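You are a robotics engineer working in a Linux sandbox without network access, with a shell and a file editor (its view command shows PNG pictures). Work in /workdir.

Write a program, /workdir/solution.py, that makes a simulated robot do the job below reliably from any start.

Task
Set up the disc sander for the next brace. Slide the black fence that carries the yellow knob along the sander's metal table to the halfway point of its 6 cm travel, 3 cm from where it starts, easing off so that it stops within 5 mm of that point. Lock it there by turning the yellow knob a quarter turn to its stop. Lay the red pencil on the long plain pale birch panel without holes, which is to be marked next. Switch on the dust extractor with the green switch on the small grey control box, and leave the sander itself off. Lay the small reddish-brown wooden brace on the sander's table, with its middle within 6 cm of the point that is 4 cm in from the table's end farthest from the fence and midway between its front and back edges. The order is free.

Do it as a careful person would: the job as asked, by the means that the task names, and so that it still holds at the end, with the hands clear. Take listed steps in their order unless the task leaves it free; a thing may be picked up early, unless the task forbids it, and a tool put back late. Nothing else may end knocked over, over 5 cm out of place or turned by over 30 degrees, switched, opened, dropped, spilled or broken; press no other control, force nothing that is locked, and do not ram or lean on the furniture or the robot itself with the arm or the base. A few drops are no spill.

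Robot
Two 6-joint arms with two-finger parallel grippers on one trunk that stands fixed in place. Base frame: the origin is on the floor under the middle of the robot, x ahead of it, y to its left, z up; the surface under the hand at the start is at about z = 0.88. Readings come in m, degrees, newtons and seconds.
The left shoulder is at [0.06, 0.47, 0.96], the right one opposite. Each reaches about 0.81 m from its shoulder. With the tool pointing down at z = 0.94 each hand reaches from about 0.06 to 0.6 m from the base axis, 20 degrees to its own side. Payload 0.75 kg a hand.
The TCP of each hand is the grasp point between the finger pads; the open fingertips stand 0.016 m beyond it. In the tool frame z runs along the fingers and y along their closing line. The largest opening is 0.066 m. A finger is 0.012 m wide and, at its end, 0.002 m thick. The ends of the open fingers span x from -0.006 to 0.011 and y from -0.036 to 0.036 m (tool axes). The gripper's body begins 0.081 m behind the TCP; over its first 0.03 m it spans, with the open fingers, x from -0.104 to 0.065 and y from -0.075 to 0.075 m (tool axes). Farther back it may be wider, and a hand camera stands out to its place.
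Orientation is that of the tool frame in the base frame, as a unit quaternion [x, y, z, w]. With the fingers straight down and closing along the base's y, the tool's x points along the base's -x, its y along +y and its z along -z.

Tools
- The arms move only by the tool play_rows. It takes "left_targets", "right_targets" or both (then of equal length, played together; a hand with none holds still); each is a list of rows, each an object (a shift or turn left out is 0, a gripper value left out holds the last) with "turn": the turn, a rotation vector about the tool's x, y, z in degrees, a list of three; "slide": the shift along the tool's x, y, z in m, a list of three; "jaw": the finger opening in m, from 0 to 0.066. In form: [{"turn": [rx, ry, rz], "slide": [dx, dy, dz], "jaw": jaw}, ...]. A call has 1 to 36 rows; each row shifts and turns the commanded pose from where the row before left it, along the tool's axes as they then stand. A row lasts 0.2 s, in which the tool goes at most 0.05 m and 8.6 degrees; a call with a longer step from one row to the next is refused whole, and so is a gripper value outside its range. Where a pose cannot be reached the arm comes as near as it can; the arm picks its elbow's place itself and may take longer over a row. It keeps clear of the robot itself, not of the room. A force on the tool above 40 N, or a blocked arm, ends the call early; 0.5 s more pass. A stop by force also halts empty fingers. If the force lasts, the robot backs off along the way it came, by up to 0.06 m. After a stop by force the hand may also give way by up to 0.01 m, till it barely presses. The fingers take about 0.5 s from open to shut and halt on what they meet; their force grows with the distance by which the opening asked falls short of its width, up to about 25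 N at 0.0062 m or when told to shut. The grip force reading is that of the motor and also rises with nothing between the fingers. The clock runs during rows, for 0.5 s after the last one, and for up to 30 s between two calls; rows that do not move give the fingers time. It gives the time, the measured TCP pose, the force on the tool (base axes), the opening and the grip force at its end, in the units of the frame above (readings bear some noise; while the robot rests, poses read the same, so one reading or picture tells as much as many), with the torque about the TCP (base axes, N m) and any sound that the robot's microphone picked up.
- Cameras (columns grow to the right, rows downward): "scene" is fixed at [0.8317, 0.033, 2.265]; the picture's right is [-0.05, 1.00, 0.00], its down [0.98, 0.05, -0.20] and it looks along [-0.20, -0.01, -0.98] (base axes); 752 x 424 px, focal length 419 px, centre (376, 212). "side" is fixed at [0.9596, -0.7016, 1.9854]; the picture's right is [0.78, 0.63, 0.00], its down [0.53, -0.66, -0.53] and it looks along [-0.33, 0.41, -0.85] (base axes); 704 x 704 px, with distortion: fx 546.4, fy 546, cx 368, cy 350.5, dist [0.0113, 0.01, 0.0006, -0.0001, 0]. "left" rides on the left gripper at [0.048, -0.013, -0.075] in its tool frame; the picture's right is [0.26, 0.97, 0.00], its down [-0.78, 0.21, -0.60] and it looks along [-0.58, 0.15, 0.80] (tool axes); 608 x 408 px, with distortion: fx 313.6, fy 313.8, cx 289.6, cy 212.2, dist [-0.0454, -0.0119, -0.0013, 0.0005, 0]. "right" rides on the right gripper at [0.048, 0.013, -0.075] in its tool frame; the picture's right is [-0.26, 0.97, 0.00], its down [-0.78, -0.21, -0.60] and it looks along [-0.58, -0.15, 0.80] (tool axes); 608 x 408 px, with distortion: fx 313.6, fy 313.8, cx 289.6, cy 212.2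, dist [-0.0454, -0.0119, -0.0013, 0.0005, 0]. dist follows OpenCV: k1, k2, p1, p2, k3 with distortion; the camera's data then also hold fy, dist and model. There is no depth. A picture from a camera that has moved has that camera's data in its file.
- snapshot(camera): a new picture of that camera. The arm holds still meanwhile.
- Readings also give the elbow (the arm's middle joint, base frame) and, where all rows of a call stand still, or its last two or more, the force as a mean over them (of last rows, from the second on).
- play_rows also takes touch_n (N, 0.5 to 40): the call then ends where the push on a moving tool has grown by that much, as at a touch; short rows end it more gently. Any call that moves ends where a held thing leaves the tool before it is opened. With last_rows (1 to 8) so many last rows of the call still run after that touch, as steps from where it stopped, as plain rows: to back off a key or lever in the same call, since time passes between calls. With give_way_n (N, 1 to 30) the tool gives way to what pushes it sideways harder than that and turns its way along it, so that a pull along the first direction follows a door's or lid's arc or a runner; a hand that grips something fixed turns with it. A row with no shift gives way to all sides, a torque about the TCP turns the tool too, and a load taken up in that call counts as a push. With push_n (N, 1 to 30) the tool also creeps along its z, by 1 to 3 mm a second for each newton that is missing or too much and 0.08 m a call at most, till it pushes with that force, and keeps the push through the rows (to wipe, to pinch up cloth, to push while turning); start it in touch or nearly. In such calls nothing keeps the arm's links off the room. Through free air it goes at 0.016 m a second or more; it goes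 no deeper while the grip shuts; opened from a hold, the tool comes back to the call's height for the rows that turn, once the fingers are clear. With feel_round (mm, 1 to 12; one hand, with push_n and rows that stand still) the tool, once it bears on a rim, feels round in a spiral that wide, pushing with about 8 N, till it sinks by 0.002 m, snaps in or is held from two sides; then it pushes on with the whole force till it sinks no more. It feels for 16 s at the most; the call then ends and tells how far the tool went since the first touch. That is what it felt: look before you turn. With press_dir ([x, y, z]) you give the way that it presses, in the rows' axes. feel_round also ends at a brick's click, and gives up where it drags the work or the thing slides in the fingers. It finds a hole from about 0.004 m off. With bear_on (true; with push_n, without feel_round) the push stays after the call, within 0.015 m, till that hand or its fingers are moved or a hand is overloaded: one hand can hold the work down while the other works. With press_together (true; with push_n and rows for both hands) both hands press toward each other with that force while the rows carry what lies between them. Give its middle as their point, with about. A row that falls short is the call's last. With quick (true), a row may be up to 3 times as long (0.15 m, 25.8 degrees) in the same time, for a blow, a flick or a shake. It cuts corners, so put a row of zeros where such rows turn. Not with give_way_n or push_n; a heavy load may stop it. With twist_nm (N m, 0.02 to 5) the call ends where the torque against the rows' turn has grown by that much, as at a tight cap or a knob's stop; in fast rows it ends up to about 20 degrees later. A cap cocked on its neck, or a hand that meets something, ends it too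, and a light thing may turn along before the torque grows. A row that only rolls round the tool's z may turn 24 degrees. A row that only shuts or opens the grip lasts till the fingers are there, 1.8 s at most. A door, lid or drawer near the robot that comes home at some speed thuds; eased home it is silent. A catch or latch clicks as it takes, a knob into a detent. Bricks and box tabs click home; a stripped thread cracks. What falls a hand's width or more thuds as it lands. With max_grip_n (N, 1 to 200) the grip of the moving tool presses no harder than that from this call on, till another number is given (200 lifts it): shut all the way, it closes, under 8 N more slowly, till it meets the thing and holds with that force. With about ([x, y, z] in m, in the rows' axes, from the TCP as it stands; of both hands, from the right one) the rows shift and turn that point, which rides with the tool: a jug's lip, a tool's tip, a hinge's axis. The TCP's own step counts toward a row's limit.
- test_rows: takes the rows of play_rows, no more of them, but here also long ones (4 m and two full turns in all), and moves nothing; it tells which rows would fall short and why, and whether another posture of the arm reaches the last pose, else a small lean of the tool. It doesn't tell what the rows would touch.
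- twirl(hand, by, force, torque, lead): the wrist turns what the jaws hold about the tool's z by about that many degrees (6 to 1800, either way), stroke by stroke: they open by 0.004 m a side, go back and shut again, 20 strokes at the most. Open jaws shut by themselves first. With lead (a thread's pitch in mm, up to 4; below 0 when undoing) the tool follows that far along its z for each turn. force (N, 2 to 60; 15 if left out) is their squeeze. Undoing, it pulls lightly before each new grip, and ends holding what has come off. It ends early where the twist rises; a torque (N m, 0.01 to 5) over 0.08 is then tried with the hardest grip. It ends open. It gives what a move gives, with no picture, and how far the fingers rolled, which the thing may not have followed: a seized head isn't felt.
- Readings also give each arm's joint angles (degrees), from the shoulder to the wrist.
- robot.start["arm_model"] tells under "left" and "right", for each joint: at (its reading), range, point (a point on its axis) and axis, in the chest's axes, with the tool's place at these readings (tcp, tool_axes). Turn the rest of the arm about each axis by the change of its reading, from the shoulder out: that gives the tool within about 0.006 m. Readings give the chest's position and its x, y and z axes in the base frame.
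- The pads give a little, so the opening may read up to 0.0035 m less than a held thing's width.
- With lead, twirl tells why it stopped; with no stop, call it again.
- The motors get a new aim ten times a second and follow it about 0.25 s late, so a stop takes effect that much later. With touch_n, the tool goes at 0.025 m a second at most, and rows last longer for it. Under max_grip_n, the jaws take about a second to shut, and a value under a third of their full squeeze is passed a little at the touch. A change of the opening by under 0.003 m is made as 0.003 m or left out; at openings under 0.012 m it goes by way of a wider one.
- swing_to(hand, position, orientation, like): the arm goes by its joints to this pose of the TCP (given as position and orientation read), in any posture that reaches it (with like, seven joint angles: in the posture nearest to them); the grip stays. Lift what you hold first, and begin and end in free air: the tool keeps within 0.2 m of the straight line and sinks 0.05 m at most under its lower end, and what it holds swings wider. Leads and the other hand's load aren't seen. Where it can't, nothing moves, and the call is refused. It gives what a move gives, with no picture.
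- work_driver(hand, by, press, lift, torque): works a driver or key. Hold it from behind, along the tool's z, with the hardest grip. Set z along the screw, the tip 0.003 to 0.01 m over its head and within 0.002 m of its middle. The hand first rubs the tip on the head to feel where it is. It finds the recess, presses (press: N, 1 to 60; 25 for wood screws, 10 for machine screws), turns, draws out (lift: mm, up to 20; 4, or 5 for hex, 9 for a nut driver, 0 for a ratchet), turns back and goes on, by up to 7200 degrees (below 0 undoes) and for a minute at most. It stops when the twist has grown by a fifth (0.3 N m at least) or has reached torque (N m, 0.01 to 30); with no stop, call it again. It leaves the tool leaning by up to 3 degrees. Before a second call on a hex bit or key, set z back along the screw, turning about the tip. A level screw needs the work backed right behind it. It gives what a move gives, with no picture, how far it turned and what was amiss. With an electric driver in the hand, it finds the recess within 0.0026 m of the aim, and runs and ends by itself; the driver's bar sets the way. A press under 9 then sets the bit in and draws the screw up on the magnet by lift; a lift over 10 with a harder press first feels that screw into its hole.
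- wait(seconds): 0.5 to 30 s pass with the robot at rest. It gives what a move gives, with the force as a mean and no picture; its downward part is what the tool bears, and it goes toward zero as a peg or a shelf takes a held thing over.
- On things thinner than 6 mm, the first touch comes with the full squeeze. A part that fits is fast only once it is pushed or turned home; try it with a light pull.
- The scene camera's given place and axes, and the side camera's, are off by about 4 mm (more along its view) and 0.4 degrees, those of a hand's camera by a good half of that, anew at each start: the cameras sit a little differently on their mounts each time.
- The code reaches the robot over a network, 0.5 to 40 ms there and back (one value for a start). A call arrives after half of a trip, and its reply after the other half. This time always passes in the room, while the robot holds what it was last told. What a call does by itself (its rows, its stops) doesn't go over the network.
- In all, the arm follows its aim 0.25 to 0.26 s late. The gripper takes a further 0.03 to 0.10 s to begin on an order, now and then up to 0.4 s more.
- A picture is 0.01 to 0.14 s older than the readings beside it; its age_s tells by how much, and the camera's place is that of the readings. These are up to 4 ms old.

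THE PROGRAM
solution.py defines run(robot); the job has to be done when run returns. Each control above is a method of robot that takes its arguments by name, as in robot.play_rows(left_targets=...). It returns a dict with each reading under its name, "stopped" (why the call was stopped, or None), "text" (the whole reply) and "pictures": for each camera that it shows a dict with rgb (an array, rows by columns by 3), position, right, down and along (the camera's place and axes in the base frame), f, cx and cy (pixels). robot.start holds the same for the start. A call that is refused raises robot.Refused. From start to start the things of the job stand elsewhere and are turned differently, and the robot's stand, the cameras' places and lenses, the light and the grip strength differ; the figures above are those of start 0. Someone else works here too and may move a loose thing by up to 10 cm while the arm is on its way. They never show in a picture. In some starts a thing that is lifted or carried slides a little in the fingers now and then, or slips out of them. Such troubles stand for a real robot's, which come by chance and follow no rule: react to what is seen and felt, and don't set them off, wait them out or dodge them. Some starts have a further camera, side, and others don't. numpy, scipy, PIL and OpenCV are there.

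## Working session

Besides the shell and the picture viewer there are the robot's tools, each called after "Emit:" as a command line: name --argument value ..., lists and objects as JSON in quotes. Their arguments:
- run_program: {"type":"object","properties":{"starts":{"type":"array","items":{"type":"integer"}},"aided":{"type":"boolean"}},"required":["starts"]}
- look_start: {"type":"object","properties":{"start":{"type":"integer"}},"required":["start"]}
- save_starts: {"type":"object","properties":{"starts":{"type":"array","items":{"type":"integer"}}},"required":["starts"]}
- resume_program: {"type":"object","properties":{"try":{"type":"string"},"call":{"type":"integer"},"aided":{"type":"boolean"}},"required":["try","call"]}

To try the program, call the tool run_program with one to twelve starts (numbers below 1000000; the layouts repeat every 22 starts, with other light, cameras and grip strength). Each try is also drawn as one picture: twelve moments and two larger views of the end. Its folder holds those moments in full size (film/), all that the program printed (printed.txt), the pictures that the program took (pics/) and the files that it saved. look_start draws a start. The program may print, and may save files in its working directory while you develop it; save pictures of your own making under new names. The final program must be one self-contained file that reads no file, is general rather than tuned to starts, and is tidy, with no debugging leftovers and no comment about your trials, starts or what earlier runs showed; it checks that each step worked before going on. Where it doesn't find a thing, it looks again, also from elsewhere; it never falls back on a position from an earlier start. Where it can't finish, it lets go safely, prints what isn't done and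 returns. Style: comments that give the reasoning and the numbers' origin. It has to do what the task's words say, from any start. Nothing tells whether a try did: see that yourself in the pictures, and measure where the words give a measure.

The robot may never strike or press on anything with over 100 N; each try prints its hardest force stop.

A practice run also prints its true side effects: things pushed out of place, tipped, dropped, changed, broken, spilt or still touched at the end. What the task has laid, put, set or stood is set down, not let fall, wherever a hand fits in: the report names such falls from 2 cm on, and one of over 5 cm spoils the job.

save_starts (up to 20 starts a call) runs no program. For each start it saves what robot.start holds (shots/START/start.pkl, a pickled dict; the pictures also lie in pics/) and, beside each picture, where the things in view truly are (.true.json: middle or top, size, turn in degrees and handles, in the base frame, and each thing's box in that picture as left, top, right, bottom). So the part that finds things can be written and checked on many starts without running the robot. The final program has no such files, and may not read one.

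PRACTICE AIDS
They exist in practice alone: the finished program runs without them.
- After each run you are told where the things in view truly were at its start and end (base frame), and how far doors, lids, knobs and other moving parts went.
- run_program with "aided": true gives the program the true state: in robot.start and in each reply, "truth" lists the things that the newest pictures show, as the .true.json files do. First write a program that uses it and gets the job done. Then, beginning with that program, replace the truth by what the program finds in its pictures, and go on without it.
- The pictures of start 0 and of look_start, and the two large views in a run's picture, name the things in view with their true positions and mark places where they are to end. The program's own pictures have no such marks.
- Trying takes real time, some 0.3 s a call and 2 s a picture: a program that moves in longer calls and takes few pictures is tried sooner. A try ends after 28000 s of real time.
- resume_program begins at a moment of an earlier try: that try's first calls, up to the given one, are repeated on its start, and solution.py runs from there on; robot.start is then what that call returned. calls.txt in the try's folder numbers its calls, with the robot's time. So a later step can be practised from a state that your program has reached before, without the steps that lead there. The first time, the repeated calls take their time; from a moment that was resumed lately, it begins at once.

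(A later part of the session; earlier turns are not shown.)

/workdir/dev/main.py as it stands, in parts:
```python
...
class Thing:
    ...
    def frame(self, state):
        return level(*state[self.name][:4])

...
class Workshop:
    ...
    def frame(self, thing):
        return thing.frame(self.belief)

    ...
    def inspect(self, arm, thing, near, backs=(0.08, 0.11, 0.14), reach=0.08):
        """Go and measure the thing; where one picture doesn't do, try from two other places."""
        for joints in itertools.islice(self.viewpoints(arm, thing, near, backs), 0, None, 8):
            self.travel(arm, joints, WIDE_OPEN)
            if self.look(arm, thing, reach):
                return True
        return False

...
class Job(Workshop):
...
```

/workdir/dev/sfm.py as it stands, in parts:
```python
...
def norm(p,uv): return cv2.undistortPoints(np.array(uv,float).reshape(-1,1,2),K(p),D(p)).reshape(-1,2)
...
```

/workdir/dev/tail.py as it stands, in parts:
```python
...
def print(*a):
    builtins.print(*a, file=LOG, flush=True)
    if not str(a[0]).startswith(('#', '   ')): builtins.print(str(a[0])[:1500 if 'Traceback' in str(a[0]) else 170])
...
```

```bash
cd /workdir/dev; cat src/p7.py
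```

```text
# ------------------------------------------------------------------------------- the job

class Job(Workshop):
    TRAVEL = 0.030          # half of the fence's 6 cm
    NEAR = 0.0038           # of the 5 mm allowed, the rest is kept for the error of measuring
    QUARTER = 90

    def __init__(self, robot):
        super().__init__(robot)
        self.set_down = set()       # things that the hand laid where they are, and that didn't fall there

    # ----- fence and knob

    def knob_grip(self, stance, travel, turn):
        """The pose that holds the wing by its flat sides, with the tool's axis through its middle.

        The knob is too far for a hand from straight above. A leaning hand turns it by
        rolling alone, the wing pivoting between the pads as in a universal joint.
        """
        heading, tilt, first_roll = stance
        sander = self.frame(self.sander)
        wing = sander @ level(0, -travel, 0, -turn)
        tool = tool_pose(wing[:3, 3], heading, tilt)
        x, y, _ = tool[:3, :3].T @ wing[:3, 0]
        # The roll grows with the turn; of its two solutions, take the one that goes on from the first.
        roll = first_roll + turn + wrap(np.degrees(np.arctan2(y, x)) - first_roll - turn, 180)
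        # The tips go 7 mm past the wing's middle, which keeps them off the fence below.
        return tool @ pose(turn=(0, 0, roll)) @ pose((0, 0, 0.007 - TIP))

    def knob_stance(self, arms):
        """The arm, and its least lean that reaches, with which the pads lie flattest on the wing."""
        knob, options = self.frame(self.sander)[:3, 3], []
        for arm in arms:
            x, y, _ = knob - arm.chain.shoulder
            heading = np.degrees(np.arctan2(y, x))
            # The camera is to be on the near side, where it sees the table, halfway through the turn.
            first_roll = wrap(heading - self.belief[self.sander.name][3] + 45, 180) - 45
            for tilt in range(10, 60, 2):
                stance = (heading, tilt, first_roll)
                grips = [self.knob_grip(stance, self.TRAVEL * (turn > 0), turn) for turn in (0, 1, 45, 105)]
                if all(arm.reach(grip, spare=0.028) is not None for grip in grips):
                    askew = np.mean([abs(grip[2, 1]) for grip in grips[:3]])
                    options.append((askew + max(0, tilt - 50) / 20, arm, stance))
                    break
        if not options:
            raise Failed('the knob is out of reach')
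        return min(options, key=first)[1:]

    def setting(self):
        """The fence's travel and the knob's turn."""
        return self.belief[self.sander.name][4:]

    def expect(self, travel, turn):
        self.belief.reset(self.sander.name, (travel, turn), (0.004, 12), first=4)

    def take_knob(self, arm, stance):
        def grip():
            return self.knob_grip(stance, *self.setting())

        self.travel(arm, self.need(arm, grip() @ pose((0, 0, -0.04))), WIDE_OPEN)
        self.look(arm, self.sander)
        # Once the wing is turned across the fence, a wide opening would set the lower finger on it.
        # Narrower, the fingers may touch the wing and are led by it: no more nudging then.
        opening, within = (0.028, 0.002) if self.setting()[1] < 30 else (0.022, None)
        arm.move(grip() @ pose((0, 0, -0.018)), 0.005, opening, within=0.003)
        arm.move(grip(), 0.003, within=within)
        # The wing is 8 mm thick; leaning pads stand up to 19 mm apart on it and its stem.
        if not 0.003 < arm.grip(0) < 0.021:
            raise Failed('the fingers missed the knob')

    def watch_fence(self, arm):
        """Measure the setting with the knob in hand. The fingers may hide its wing, but not table and fence."""
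        belief, view = self.belief.copy(), arm.snapshot()
        belief.loosen(arm.name, np.r_[[0.5] * 6, [0.001] * 3, [0] * 6])     # the load bends the arm, for now
        fit = max((Fit(belief, view, self.sander, view.clear) for _ in range(3)), key=lambda fit: fit.support[:2].min())
        if fit.support[:2].min() > 0.55:
            fit.update(belief)
            self.expect(*belief[self.sander.name][4:])
        return self.setting()

    def ease_fence(self, arm, within):
        """Slide the held fence to its mark in ever shorter steps, with a look after each.

        Each step adds to the last command, so it also takes up the slack in the joints.
        """
        along, slack = -self.frame(self.sander)[:3, 1], 0.0
        for _ in range(7):
            travel, turn = self.watch_fence(arm)
            miss, start = self.TRAVEL - travel, arm.tool()
            if abs(miss) < within or abs(slack) > 0.01:     # more slack than that, and the lock has taken
                return
            step = np.sign(miss) * max(abs(miss) - 0.004, 0.7 * abs(miss))
            if abs(step) > 0.01:
                arm.move(moved(start, step * along), 0.002)
            else:
                arm.nudge(step * along)
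            went = (arm.tool() - start)[:3, 3] @ along
            slack += (step - went) * (abs(step) <= 0.01)
            self.expect(travel + went, turn)

    def work_knob(self, arm, stance):
        """Slide and lock in one hold, since every new grip would shift the loose fence by some millimetres.

        Returns whether the knob's stop was felt.
        """
        self.take_knob(arm, stance)

        def roll_for(turn):
            return self.need(arm, self.knob_grip(stance, self.TRAVEL, turn))[5]

        def turn_to(turn):
            self.expect(self.setting()[0], np.clip(turn, 0, self.QUARTER))
            arm.roll(roll_for(turn) - arm.joints()[5])

        # The pads give, so the wing trails the hand by 10 to 20 degrees: the hand turns past each stop.
        travel, turn = self.setting()
        if turn < 60 or abs(travel - self.TRAVEL) > self.NEAR:
            if turn > 20:
                turn_to(-10)
            self.ease_fence(arm, 0.0012)
            # Most of the nudge that turning gives the fence comes early, while it can still be put right.
            turn_to(40)
            self.ease_fence(arm, 0.002)
        for beyond in (14, 20, 26):
            turn_to(self.QUARTER + beyond)
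            # A knob that still turns holds the wrist back by up to 1.4 degrees; 1.9 are about 0.5 N m.
            felt = abs(arm.command[5] - arm.joints()[5]) > 1.9
            if self.watch_fence(arm)[1] > self.QUARTER - 4 and felt:
                break
        self.let_go(arm, 0.024)
        return felt

    def set_fence(self):
        self.find(self.sander)
        arm, stance = self.knob_stance(self.arms)
        # Seen from afar and from two sides, the sander gives away this arm's errors.
        for turn, backs in ((45, (0.15, 0.18, 0.12)), (90, (0.09, 0.12))):
            self.inspect(arm, self.sander, self.knob_grip(stance, self.setting()[0], turn), backs)
        stance, felt = self.knob_stance([arm])[1], False
        for attempt in itertools.count():
            self.measure(arm, self.sander, self.knob_grip(stance, *self.setting()), (0.06, 0.09, 0.12))
            travel, turn = self.setting()
            # The turn is seen only to about 4 degrees, so the stop must also have been felt, or tried twice.
            if abs(travel - self.TRAVEL) < self.NEAR and turn > self.QUARTER - 5 and (felt or attempt > 1):
                return
            if attempt == 4:
                raise Failed('the fence does not stay at its mark, or the knob does not reach its stop')
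            felt = self.work_knob(arm, stance)

    # ----- extractor switch

    def lever_grip(self, tilt, lean):
        """The pose that pinches the lever's head from left and right, so it can pivot in the pads."""
        head = apply(self.frame(self.box) @ pose(turn=(0, lean, 0)), (0, 0, 0.027))
        return tool_pose(head, self.belief[self.box.name][3], tilt) @ pose((-0.004, 0, 0.008 - TIP))

    def lever_stance(self, arms):
        for tilt, arm in itertools.product(range(10, 60, 2), arms):
            if arm.reach(self.lever_grip(tilt, self.box.OFF), spare=0.05) is not None:
                return arm, tilt
        raise Failed('the switch is out of reach')

    def switch_on(self):
        self.find(self.box)
        arm, tilt = self.lever_stance(self.arms)
        for _ in range(4):
            # From straight ahead the lever's lean hardly shows, so it is also seen from the side.
            views = [self.inspect(arm, self.box, self.lever_grip(tilt, 0) @ pose(turn=(0, 0, roll))) for roll in (70, 0)]
            if not any(views):
                self.located.discard(self.box)
                raise Failed('the control box does not show clearly')
            lean = self.belief[self.box.name][4]
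            if lean < 0:        # it rests only at its two stops
                return
            tilt = self.lever_stance([arm])[1]
            self.travel(arm, self.need(arm, self.lever_grip(tilt, lean) @ pose((0, 0, -0.04))), WIDE_OPEN)
            self.look(arm, self.box)
            arm.move(self.lever_grip(tilt, lean), 0.005, jaw=0.03, within=0.002)
            if arm.grip(0) > 0.003:
                self.belief.reset(self.box.name, [0], [22], first=4)
                start, front = arm.tool(), -self.frame(self.box)[:3, 0]
                # It snaps home past the middle of its 20 mm stroke; a stiff one holds the soft arm back.
                for stroke in (0.02, 0.006, 0.006, 0.006):
                    arm.draw(stroke * front)
                    if (arm.tool() - start)[:3, 3] @ front > 0.015:
                        break
            self.let_go(arm, 0.03)
        raise Failed('the lever does not stay on')

    def need(self, arm, tool):
        joints = arm.reach(tool, spare=0.002)
        if joints is None:
            raise Failed(f'the {arm.name} arm cannot reach')
        return joints

    # ----- brace and pencil

    def grips(self, thing):
        """Ways to hold a long thing across its middle: (cost, the tool's pose in its frame)."""
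        for heading, tilt, along in itertools.product((0, 180), thing.tilts, thing.grip_places):
            tool = tool_pose((along, 0, 0), heading, tilt) @ pose((-0.004, 0, -0.01))      # the pads' middle
            lowest = apply(tool, finger_corners(0, 1))[:, 2].min()
            rise = thing.tip_height - thing.above_bench - lowest
            yield abs(tilt) / 30 + abs(along) / 0.02, tool @ pose((0, 0, rise / tool[2, 2]))

    def brace_goal(self):
        """4 cm in from the table's end that is far from the fence, midway across."""
        table = self.sander.table
        return self.frame(self.sander) @ pose(table.centre + (0, 0.04 - table.half[1], table.half[2] + self.brace.above_bench))

    def brace_rests(self):
        # Along the table is the tidiest. Turned, it is kept 15 mm from the disc and moved toward the front.
        for turn, inward in itertools.product((0, 15, -15, 30, -30, 45, -45, 60, -60), (0.015, 0)):
            half_across = 0.06 * abs(np.sin(np.radians(turn))) + 0.015
            shift = min(-0.005, 0.039 - half_across)
            overhang = max(0, half_across - shift - 0.05)
            yield abs(turn) / 40 + 20 * (overhang + 0.015 - inward), self.brace_goal() @ level(shift, inward, 0, 90 + turn)

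    def pencil_rests(self):
        # Only the panel's near end is bare and in reach. Across it, a little askew, the pencil has most margin.
        for turn, along in itertools.product((15, -15, 0, 30, -30), (0, -0.015)):
            yield abs(abs(turn) - 15) / 30 - along * 30, self.frame(self.panel) @ level(along, 0, self.pencil.above_bench, 90 + turn)

    def in_place(self, thing):
        if thing is self.brace:
            offset = (inv(self.brace_goal()) @ self.frame(thing))[:3, 3]
            return norm(offset[:2]) < 0.05 and abs(offset[2]) < 0.008       # 6 cm are allowed
        ends = apply(inv(self.frame(self.panel)) @ self.frame(thing), thing.marks)
        return ends[:, 0].min() > -0.055 and np.abs(ends[:, 1]).max() < 0.093

    def strain(self, arm, tool, thing):
        """The cost of working at this pose: next to none with room around the hand and reach to spare."""
        if arm.reach(tool, spare=0.015) is None or arm.reach(self.above(arm, tool), spare=0.008) is None:
            return np.inf
        stretched = arm.reach(tool, spare=0.03) is None
        # Raised a little, so that the top which the thing lies on doesn't count as too near.
        room = min(self.room(at, thing.opening, thing) for at in (moved(tool, (0, 0, 0.007)), self.above(arm, tool)))
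        return 0.5 * stretched + 100 * max(0, 0.015 - room) + 200 * max(0, -room)

    def above(self, arm, tool):
        """35 mm over a pose, and a little toward the shoulder to save reach."""
        inward = unit((arm.chain.shoulder - tool[:3, 3]) * (1, 1, 0))
        return moved(tool, 0.008 * inward + (0, 0, 0.035))

    def best_rest(self, arm, thing, grip, rests):
        """The cheapest rest, either end first; the less the wrist must roll to get there, the better."""
        roll = self.need(arm, self.frame(thing) @ grip)[5]
        options = []
        for (cost, rest), flip in itertools.product(rests, (0, 180)):
            rest = rest @ level(0, 0, 0, flip)
            cost += self.strain(arm, rest @ grip, thing)
            options.append((cost + (cost < np.inf and abs(self.need(arm, rest @ grip)[5] - roll) / 300), rest))
        return min(options, key=first)

    def plan(self, thing, arms, rests):
        """The arm and grip that suit both where the thing lies and where it is to lie."""
        best = (np.inf, None, None)
        options = [(cost + self.strain(arm, self.frame(thing) @ grip, thing), arm, grip)
                   for arm in arms for cost, grip in self.grips(thing)]
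        for cost, arm, grip in sorted(options, key=first):
            if cost < best[0]:
                best = min(best, (cost + self.best_rest(arm, thing, grip, rests)[0], arm, grip), key=first)
        if best[1] is None:
            raise Failed(f'no grip on the {thing.name} is within reach')
        return best[1:]

    def pick(self, arm, thing, rests):
        """Take the thing, having looked once more from close by; it may have been moved meanwhile."""
        for _ in range(4):
            _, grip = self.plan(thing, [arm], rests)
            planned = self.frame(thing) @ grip
            self.measure(arm, thing, planned, (0.11, 0.14, 0.08), reach=0.14)
            if norm(pose_miss(self.frame(thing) @ grip, planned) * (1, 1, 1, 0.1, 0.1, 0.1)) > 0.025:
                continue
            planned = self.frame(thing) @ grip
            self.travel(arm, self.need(arm, self.above(arm, planned)), WIDE_OPEN)
            if self.look(arm, thing, 0.14) and norm(pose_miss(self.frame(thing) @ grip, planned)[:3]) < 0.01:
                break
        else:
            raise Failed(f'the {thing.name} does not stay where it is seen')
        self.lower(arm, self.frame(thing) @ grip, thing.opening)
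        arm.grip(0)
        if not self.holds(arm, thing):
            raise Failed(f'the fingers missed the {thing.name}')
        self.located.discard(thing)
        return grip

    def lower(self, arm, tool, jaw=None):
        """Line up in free air, then sink to 1.5 mm beyond the pose; the soft joints take that up."""
        def touches():
            return arm.reading('force')[2] > 11     # sinking freely, friction alone reads up to 9 N

        arm.move(moved(tool, (0, 0, 0.016)), 0.006, jaw, within=0.003)
        arm.move(moved(tool, (0, 0, -0.0015)), 0.003)
        short = (arm.tool() - tool)[2, 3]
        if short > 0.0015 and not touches():
            arm.nudge((0, 0, -min(short, 0.004)))
        if touches():
            arm.send([(arm.command + 2 * arm.joints()) / 3])    # ease off, so that the fingers can slide

    def holds(self, arm, thing):
        # The pads may read up to 3.5 mm less than the thing is thick.
        return -0.005 < arm.gap() - 2 * thing.body.half[1] < 0.004

    def slide_in_hand(self, arm, thing, grip):
        """How far the held thing has slid, in the tool's axes. Any tipping is undone as it is set down."""
        belief, view = self.belief.copy(), arm.snapshot()
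        belief.reset(Held.name, np.zeros(4), (0.01, 0.001, 0.01, 10))
        fit = max((Fit(belief, view, Held(view, thing, grip), view.clear) for _ in range(3)), key=Fit.quality)
        if fit.quality() > 0.6:
            fit.update(belief)
        return belief[Held.name][:3]

    def carry(self, arm, thing, grip, rests):
        """Set the held thing down at a rest; if the way there stays blocked, where it came from."""
        load = apply(inv(grip), lattice(spread(thing.solids[0].half[0], 7), *[spread(thing.body.half[1], 2)] * 2))
        load = np.vstack([load, load + (0, 0, 0.02)])       # room for it to slide down in the fingers
        origin, rest = self.frame(thing), self.best_rest(arm, thing, grip, rests)[1]
        for place in (rest, rest, rest, origin, origin, None):
            if place is None:       # as a last resort, straight down from where it is
                place = arm.tool() @ inv(grip)
                place[2, 3] = origin[2, 3]
            self.put(self.belief, thing, *place[:2, 3], turn_of(place)[2], place[2, 3] - thing.above_bench)
            try:
                if (arm.tool() @ inv(grip))[2, 3] < origin[2, 3] + 0.015:
                    arm.move(self.above(arm, arm.tool()), 0.008)
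                self.travel(arm, self.need(arm, self.above(arm, place @ grip)), load=load)
                # The pencil is held at the very tips, so it can't slide outward and still be there.
                slide = self.slide_in_hand(arm, thing, grip) if thing is self.brace else np.zeros(3)
                self.lower(arm, place @ grip @ pose(-slide))
                break
            except (Failed, self.robot.Refused) as trouble:
                print(f'Carrying the {thing.name}: {trouble}')
                arm.grip(0)
                # A stop just over the place is the thing touching down early.
                if not self.holds(arm, thing) or norm((place @ grip - arm.tool())[:3, 3]) < 0.012:
                    break
        if not self.holds(arm, thing):
            self.dropped.add(thing)
            raise Failed(f'the {thing.name} slipped out of the fingers')
        self.located.add(thing)
        self.set_down.add(thing)
        arm.grip(thing.opening - 0.006)
        arm.move(self.above(arm, arm.tool()), 0.008)

    def lay(self, thing, base, rests):
        """Lay the thing on the base at one of its rests. One that fell there is taken up and laid anew."""
        def laid():
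            if thing not in self.set_down or thing not in self.located:
                return False
            self.measure(arm, thing, place, (0.1, 0.07, 0.13))
            return self.in_place(thing)

        self.find(base)
        self.find(thing)
        arm, grip = self.plan(thing, self.arms, list(rests()))
        # The base is measured first, while the fingers are empty and out of the picture's way.
        place = self.best_rest(arm, thing, grip, list(rests()))[1] @ grip
        self.measure(arm, base, place, (0.13, 0.1, 0.16))
        if self.in_place(thing) and laid():
            return
        grip = self.pick(arm, thing, list(rests()))
        self.set_down.discard(thing)
        self.carry(arm, thing, grip, list(rests()))
        place = self.frame(thing) @ grip
        if not laid():
            raise Failed(f'the {thing.name} lies off its place')

    def still_there(self, thing):
        """Whether the scene camera shows the thing within 3 cm of where it was laid."""
        view = View(self.robot.snapshot(camera='scene')['pictures']['scene'])
        x, y, z = self.belief[thing.name][:3]
        score = search(view, self.belief, thing, self.mask_for(view, thing, z), np.array([x, y]), 0.03, thing.yaws)[0]
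        return score > 0.3      # a bare spot scores about 0.1, the thing 0.5 to 1

    def lay_brace(self):
        self.lay(self.brace, self.sander, self.brace_rests)

    def lay_pencil(self):
        self.lay(self.pencil, self.panel, self.pencil_rests)


def run(robot):
    job = Job(robot)
    job.overview(job.things, robot.start['pictures']['scene'])
    # The brace comes last: on the sander's table it would be in the way at the knob, and could be swept off.
    steps = {'set and lock the fence': (job.set_fence, None),
             'switch on the dust extractor': (job.switch_on, None),
             'lay the pencil on the birch panel': (job.lay_pencil, job.pencil),
             "lay the brace on the sander's table": (job.lay_brace, job.brace)}
    done = set()
    # Each step begins by looking at how things stand, so it can simply be begun again. Later rounds
    # take up what still failed, as the way may be clearer now, and what has been moved since.
    for name in list(steps) * 3:
        step, thing = steps[name]
        if name in done and thing and not job.still_there(thing):
            done.remove(name)
        for _ in range(2):
            if name not in done:
                try:
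                    step()
                    done.add(name)
                except (Failed, robot.Refused) as trouble:
                    print(f'Trying to {name}: {trouble}')
                job.clear_hands()
    for name in steps:
        if name not in done:
            print(f'Not done: {name}')
```

```bash
cd /workdir/dev; cat tail.py build.sh sub.py; grep -n '#h' ../runs/020_*/log.txt; ls ../runs/020_start4
```

```text
# ======== development only ========
import pickle, traceback, builtins
LOG = open('log.txt', 'w')
def print(*a):
    builtins.print(*a, file=LOG, flush=True)
    if not str(a[0]).startswith(('#', '   ')): builtins.print(str(a[0])[:1500 if 'Traceback' in str(a[0]) else 170])
np.set_printoptions(suppress=True, linewidth=220, precision=2)
DEV = dict(log=[], n=0, verbose=True)
_look, _send, _Fit_init, _snap = Workshop.look, Arm.send, Fit.__init__, Arm.snapshot
def _fit_init(self, *a, **k):
    _Fit_init(self, *a, **k); DEV.setdefault('fits', []).append(self)
Fit.__init__ = _fit_init
def _snapshot(self):
    o = self.robot.snapshot(camera=self.name); DEV['truth'] = o.get('truth'); DEV['pic'] = o['pictures'][self.name]
    return HandView(o['pictures'][self.name], self, self.gap())
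Arm.snapshot = _snapshot
def look(self, arm, thing, reach=0.08, view=None):
    DEV['fits'] = []; view = view or arm.snapshot(); before = self.belief.copy()
    ok = _look(self, arm, thing, reach, view)
    f = max(DEV['fits'], key=Fit.quality); v = self.belief[thing.name]; DEV['n'] += 1
    tr = ''
    for t in DEV.get('truth') or []:
        if (thing.name, t['name']) in (('sander', 'sander fence'), ('sander', 'fence lock'), ('control box', 'extractor switch')): tr += f" true {t['now']}"
        if thing.loose and thing.name in t['name']: tr += f" true {t['centre']} {t.get('yaw')}"
    rel = inv(view.tool(self.belief)) @ thing.frames(self.belief)[-1]; rel0 = inv(view.tool(before)) @ thing.frames(before)[-1]
    extra = v[3:].copy()
    if thing.name == 'sander': extra[1] *= 1000
    print(f"#{DEV['n']} {arm.name[0]} {thing.name[:3]} {'ok' if ok else 'NO'} q", np.array([x.quality() for x in DEV['fits']]), 'sup', f.support, f'u {norm(f.u):.1f}',
          (v[:3] * 1e3).round(1), extra.round(1), 'd', ((rel - rel0)[:3, 3] * 1e3).round(1), tr)
    im = view.rgb.astype(np.uint8).copy()
    if hasattr(f, 'hits') and len(f.hits) == len(f.pixels):
        for p, h in zip(f.pixels, f.hits): cv2.circle(im, tuple(map(int, np.round(p))), 1, (0, 255, 255) if h > .5 else (255, 0, 255), -1)
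    cv2.putText(im, f"{DEV['n']} {thing.name} {f.quality():.2f}", (5, 400), 0, .6, (0, 255, 0), 2)
    cv2.imwrite(f"fit_{DEV['n']:03d}.jpg", im[..., ::-1])
    DEV['log'].append(dict(n=DEV['n'], arm=arm.name, thing=thing.name, reach=reach, pic=DEV['pic'], gap=arm.gap(), mean=before.mean, cov=before.cov, slots=before.slots, located=[t.name for t in self.located]))
    return ok
Workshop.look = look
_watch = Job.watch_fence
def watch_fence(self, arm):
    DEV['fits'] = []; v = _watch(self, arm); f = max(DEV['fits'], key=lambda f: f.support[:2].min())
    print(f"#w {v[0]*1e3:.1f} {v[1]:.0f} sup", f.support, 'true', [t['now'] for t in DEV.get('truth') or [] if t['name'] in ('sander fence', 'fence lock')], 'gap', arm.gap())
    return v
Job.watch_fence = watch_fence
def send(self, commands, jaw=None):
    import inspect
    try: _send(self, commands, jaw)
    finally:
        r = self.reply; names = [f.function for f in inspect.stack()[1:5] if f.function not in ('follow',)]
        sound = [l for l in r['text'].split('\n') if 'sound' in l.lower() or 'hear' in l.lower()]
        for t in r.get('truth') or []:
            if 0.002 < self.gap() < .035 and names[0] != 'grip' and 'carry' in [f.function for f in inspect.stack()[:9]] and any(k in t['name'] for k in ('brace', 'pencil')) and norm(np.array(t['centre']) - self.tool()[:3, 3]) < .08:
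                sound = sound + [f"held {(apply(inv(self.tool()), t['centre']) * 1e3).round(0)}"]
        if True:
            print(f"   {r['clock']:.1f} {self.name[0]} {'<'.join(names[:2])} n{len(commands)} at", (self.tool()[:3, 3] * 1e3).round(1), 'lag', (self.joints() - commands[-1]).round(1), 'F', np.round(self.reading('force')), 'gap', self.gap(), r['stopped'] or '', *sound, *[l for l in r['text'].split('\n') if 'out of reach' in l])
Arm.send = send
_anchor = Arm.anchor
def anchor(self, joints):
    off = self.joints() - joints
    if np.abs(off).max() > 2.5: print('ANCHOR', self.name, off)
    _anchor(self, joints)
Arm.anchor = anchor
_still = Job.still_there
def still_there(self, thing):
    ok = _still(self, thing)
    print(('# still' if ok else 'NOT STILL'), thing.name)
    return ok
Job.still_there = still_there
_slide = Job.slide_in_hand
def slide_in_hand(self, arm, thing, grip):
    DEV['fits'] = []; v = _slide(self, arm, thing, grip); f = max(DEV['fits'], key=Fit.quality); DEV['n'] += 1
    tr = [(apply(inv(arm.tool()), t['centre']) - inv(grip)[:3, 3]) * 1e3 for t in DEV.get('truth') or [] if thing.name in t['name']]
    print(f"#h{DEV['n']} {thing.name} q", np.array([x.quality() for x in DEV['fits']]), 'fit', f.state(f.u)['held'] * (1e3, 1e3, 1e3, 1), 'true', *tr)
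    im = f.view.rgb.astype(np.uint8).copy()
    if hasattr(f, 'hits') and len(f.hits) == len(f.pixels):
        for p, h in zip(f.pixels, f.hits): cv2.circle(im, tuple(map(int, np.round(p))), 1, (0, 255, 255) if h > .5 else (255, 0, 255), -1)
    cv2.imwrite(f"held_{DEV['n']:03d}.jpg", im[..., ::-1])
    DEV.setdefault('held', []).append(dict(n=DEV['n'], arm=arm.name, thing=thing.name, pic=DEV['pic'], gap=arm.gap(), grip=grip, mean=self.belief.mean.copy(), cov=self.belief.cov.copy()))
    return v
Job.slide_in_hand = slide_in_hand
_run = run
def run(robot):
    try: _run(robot)
    except Exception: print(traceback.format_exc())
    finally: pickle.dump(dict(start=dict(robot.start), log=DEV['log'], held=DEV.get('held')), open('log.pkl', 'wb'))
#!/bin/bash
# build.sh [tail]  -> dev/main.py (clean) and solution.py (with an optional development tail)
cd /workdir/dev; cat src/p*.py > main.py
if [ -n "$1" ]; then cat main.py "$@" > ../solution.py; fi
def sub(f,a,b):
    f='/workdir/dev/src/'+f;s=open(f).read();assert s.count(a)==1,(f,a,s.count(a));open(f,'w').write(s.replace(a,b))
def between_marks(f,a,b,new):
    f='/workdir/dev/src/'+f;s=open(f).read();i=s.index(a);k=s.index(b,i) if b else len(s);open(f,'w').write(s[:i]+new+s[k:])
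../runs/020_start11/log.txt:91:#h18 brace q [0.89 0.89 0.89] fit [-2.59 -0.24 -5.58 -0.81] true [-0.45 -6.37 -3.85]
../runs/020_start15/log.txt:94:#h20 brace q [0.92 0.92 0.92] fit [-3.59 -0.25 -3.22 -1.29] true [-4.49  0.02 -1.62]
../runs/020_start4/log.txt:88:#h19 brace q [0.92 0.92 0.92] fit [-4.97 -0.08 -3.01  0.69] true [  5.23   4.23 -10.49]
calls.txt
film
film.png
fit_001.jpg
fit_002.jpg
fit_003.jpg
fit_004.jpg
fit_005.jpg
fit_006.jpg
fit_007.jpg
fit_008.jpg
fit_009.jpg
fit_010.jpg
fit_011.jpg
fit_012.jpg
fit_013.jpg
fit_014.jpg
fit_015.jpg
fit_016.jpg
fit_017.jpg
fit_018.jpg
fit_020.jpg
held_019.jpg
log.pkl
log.txt
pics
printed.txt
solution.py
```

```bash
cd /workdir/runs; python3 -c "
import cv2,numpy as np,glob
ims=[cv2.imread(f) for f in sorted(glob.glob('020_*/held_*.jpg'))]
cv2.imwrite('/tmp/h.png',np.hstack(ims))"; sed -n 78,100p 020_start4/log.txt | cut -c1-200
```

```text
   156.2 r swing<travel n4 at [ 431.4 -281.8  938.5] lag [-0.1  0.4 -0.4 -0.4  0.4  0. ] F [-0. -3.  5.] gap 0.066 
#18 r bra ok q [0.75 0.76 0.76 0.66] sup [0.77] u 1.6 [ 438.  -274.3  894.8] [73.2] d [-2.  -0.3  0.7]  true [0.436, -0.28, 0.895] -107.0
   158.9 r move<lower n4 at [ 435.5 -279.1  919.6] lag [-0.2  0.1 -0.  -0.4  0.3  0.7] F [-1. -2.  6.] gap 0.052 
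   159.8 r settle<move n2 at [ 435.5 -278.4  920.1] lag [-0.2  0.2  0.6 -0.4 -0.1  0.1] F [-12.  -2.  -1.] gap 0.052 
   160.8 r settle<move n2 at [ 437.4 -277.   923.2] lag [-0.   0.2  0.6 -0.2 -0.  -0.2] F [-11.  -0.   2.] gap 0.052 
   162.7 r move<lower n7 at [ 435.  -278.9  902.8] lag [-0.2 -0.1  0.1 -0.3  0.2  0. ] F [ 1. -1.  7.] gap 0.052 
   164.1 r grip<pick n1 at [ 434.8 -278.7  902.3] lag [-0.2  0.   0.2 -0.1  0.2 -0.1] F [ 6. -2. 10.] gap 0.029 
   165.9 r move<carry n6 at [ 423.7 -284.5  928.1] lag [ 0.1  1.9  0.8 -0.3 -0.3  0.1] F [  2.   2. -11.] gap 0.029  held [5. 1. 5.]
   168.8 r swing<travel n11 at [ 424.  -285.5 1107.4] lag [ 0.1  1.8  1.  -0.  -0.4 -0.3] F [ 3.  1. -8.] gap 0.029  held [7. 6. 5.]
   171.8 r swing<travel n12 at [ 492.   -84.3 1116.6] lag [-0.6  0.3  0.7  0.5  0.8 -0.7] F [-15. -12.  -9.] gap 0.029  held [9. 4. 2.]
#h19 brace q [0.92 0.92 0.92] fit [-4.97 -0.08 -3.01  0.69] true [  5.23   4.23 -10.49]
   173.5 r move<lower n4 at [ 495.   -79.  1102.2] lag [-0.2  2.3 -0.8 -0.5  1.2  0.3] F [11.  6.  4.] gap 0.029  held [8. 4. 2.]
   175.7 r move<lower n8 at [ 495.8  -77.7 1083.5] lag [-0.2  2.4 -0.6 -0.2  0.6  0.1] F [18. 13. 10.] gap 0.029  held [8. 3. 2.]
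   177.5 r grip<carry n1 at [ 495.5  -77.8 1083.6] lag [-0.2  2.3 -0.5 -0.3  0.6  0.1] F [-9. -6. -6.] gap 0.046 
   179.2 r move<carry n6 at [ 489.5  -84.6 1108.7] lag [ 0.   2.4  1.3  0.3 -0.4 -0.3] F [ 4.  2. -8.] gap 0.046 
   180.6 r swing<travel n4 at [ 455.9 -147.2 1146.3] lag [-0.   2.   0.6  0.  -0.4 -0.2] F [16. 11.  8.] gap 0.066 
#20 r bra ok q [0.85 0.43 0.43 0.62] sup [0.85] u 0.8 [ 499.6  -73.1 1078. ] [60.4] d [ 1.9 -2.4  2.4]  true [0.49, -0.081, 1.077] -120.0
   186.1 r swing<travel n13 at [ 313.6 -462.2 1157.3] lag [ 0.4  1.7 -0.   0.  -0.4 -0. ] F [12.  1.  7.] gap 0.066 
# still pencil
# still brace
# still pencil
# still brace
```

View /tmp/h.png

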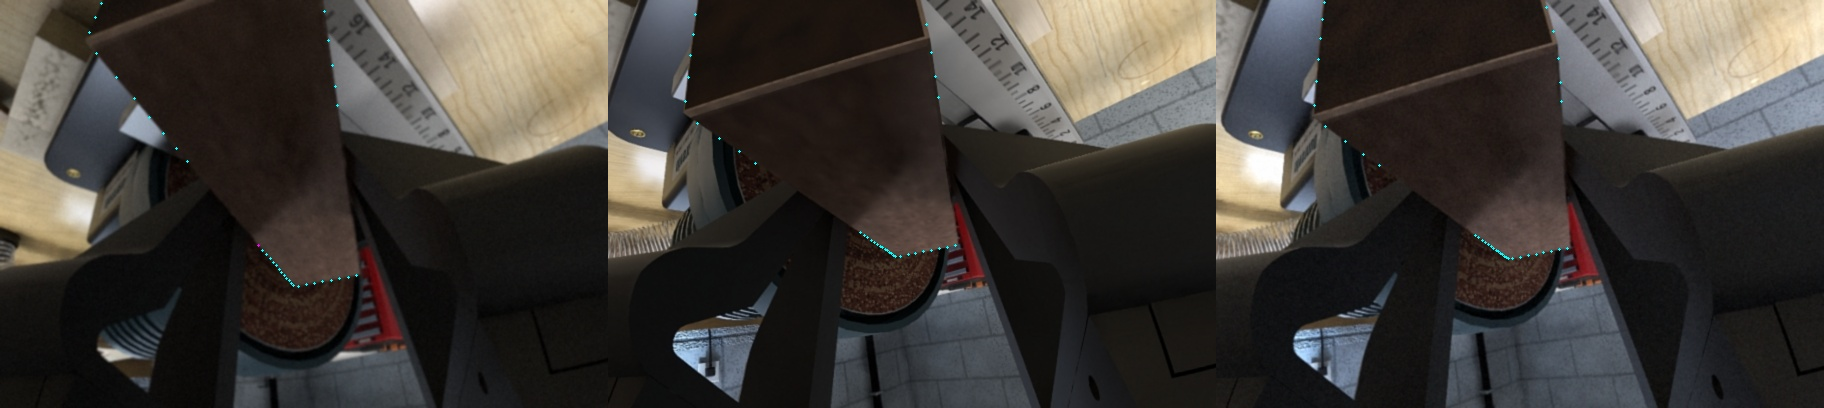

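```bash
cd /workdir/dev; grep -h -i 'slip\|left the' ../runs/0*/log.txt | head; cat > exp_drop.py <<'EOF'

# ---- simulated drops ----
import os, inspect
class Dropper:
    def __init__(self, robot):
        self._r = robot
        self.rng = np.random.default_rng(int.from_bytes(os.urandom(4), 'little'))
        self.at = {'pencil': self.rng.integers(4, 14), 'brace': self.rng.integers(8, 29)}
    def __getattr__(self, k): return getattr(self._r, k)
    def play_rows(self, **kw):
        fr = [f for f in inspect.stack()[:12] if f.function == 'carry']
        if fr and 'thing' in fr[0].frame.f_locals:
            name = fr[0].frame.f_locals['thing'].name
            (key, rows), = kw.items()
            if self.at.get(name) is not None and any(np.any(r['slide']) and norm(r['slide']) > 1e-4 for r in rows):
                k = self.at[name]
                if k < len(rows):
                    self.at[name] = None
                    rows = [dict(r) for r in rows[:k + 2]]; rows[k]['jaw'] = 0.04 if name == 'brace' else 0.02
                    o = self._r.play_rows(**{key: rows})
                    o = dict(self._r.play_rows(**{key: [{'jaw': 0.0}]})); o['stopped'] = 'simulated slip'
                    print('DROP', name, k, 'at', o[key[:-8] + '_position'])
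                    return o
                self.at[name] -= len(rows)
        return self._r.play_rows(**kw)
Job.set_fence = Job.switch_on = lambda self: None
_run2 = run
def run(robot): _run2(Dropper(robot))
EOF
./build.sh tail.py exp_drop.py
```

```text
   663.7 r turn_knob<set_fence n18 at [ 476.8  -27.1 1119.3] lag [  0.1   0.6  -1.7  -0.7   0.8 -41.3] F [12. 13. 12.] gap 0.0 stopped in row 10 (right hand): the held thing left the tool; the commanded pose is now the measured one
Trying to set and lock the fence: the right arm was stopped: stopped in row 10 (right hand): the held thing left the tool; the commanded pose is now the measured one
   144.6 r swing<travel n21 at [ 453.7 -456.8  976. ] lag [-30.1 -11.8  70.    1.5 -57.1  -7. ] F [-3.  1. -2.] gap 0.0 stopped in row 6 (right hand): the held thing left the tool; the commanded pose is now the measured one
the right arm was stopped: stopped in row 6 (right hand): the held thing left the tool; the commanded pose is now the measured one
Trying to lay the brace on the sander's table: the brace slipped out of the fingers
Trying to lay the pencil on the birch panel: the pencil slipped out of the fingers
   167.0 r swing<travel n11 at [ 433.4 -281.  1066.9] lag [-0.2  4.   6.3  2.6 -6.4 -5.4] F [ 1. -0.  1.] gap 0.0 stopped in row 8 (right hand): the held thing left the tool; the commanded pose is now the measured one
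Carrying the brace: the right arm was stopped: stopped in row 8 (right hand): the held thing left the tool; the commanded pose is now the measured one
Trying to lay the brace on the sander's table: the brace slipped out of the fingers
   42.5 r roll<turn_to n15 at [ 480.   -41.6 1119.7] lag [  0.1   0.9  -0.   -0.8   0.2 -52.2] F [-11. -12. -11.] gap 0.0 stopped in row 3 (right hand): the held thing left the tool; the commanded pose is now the measured one
```

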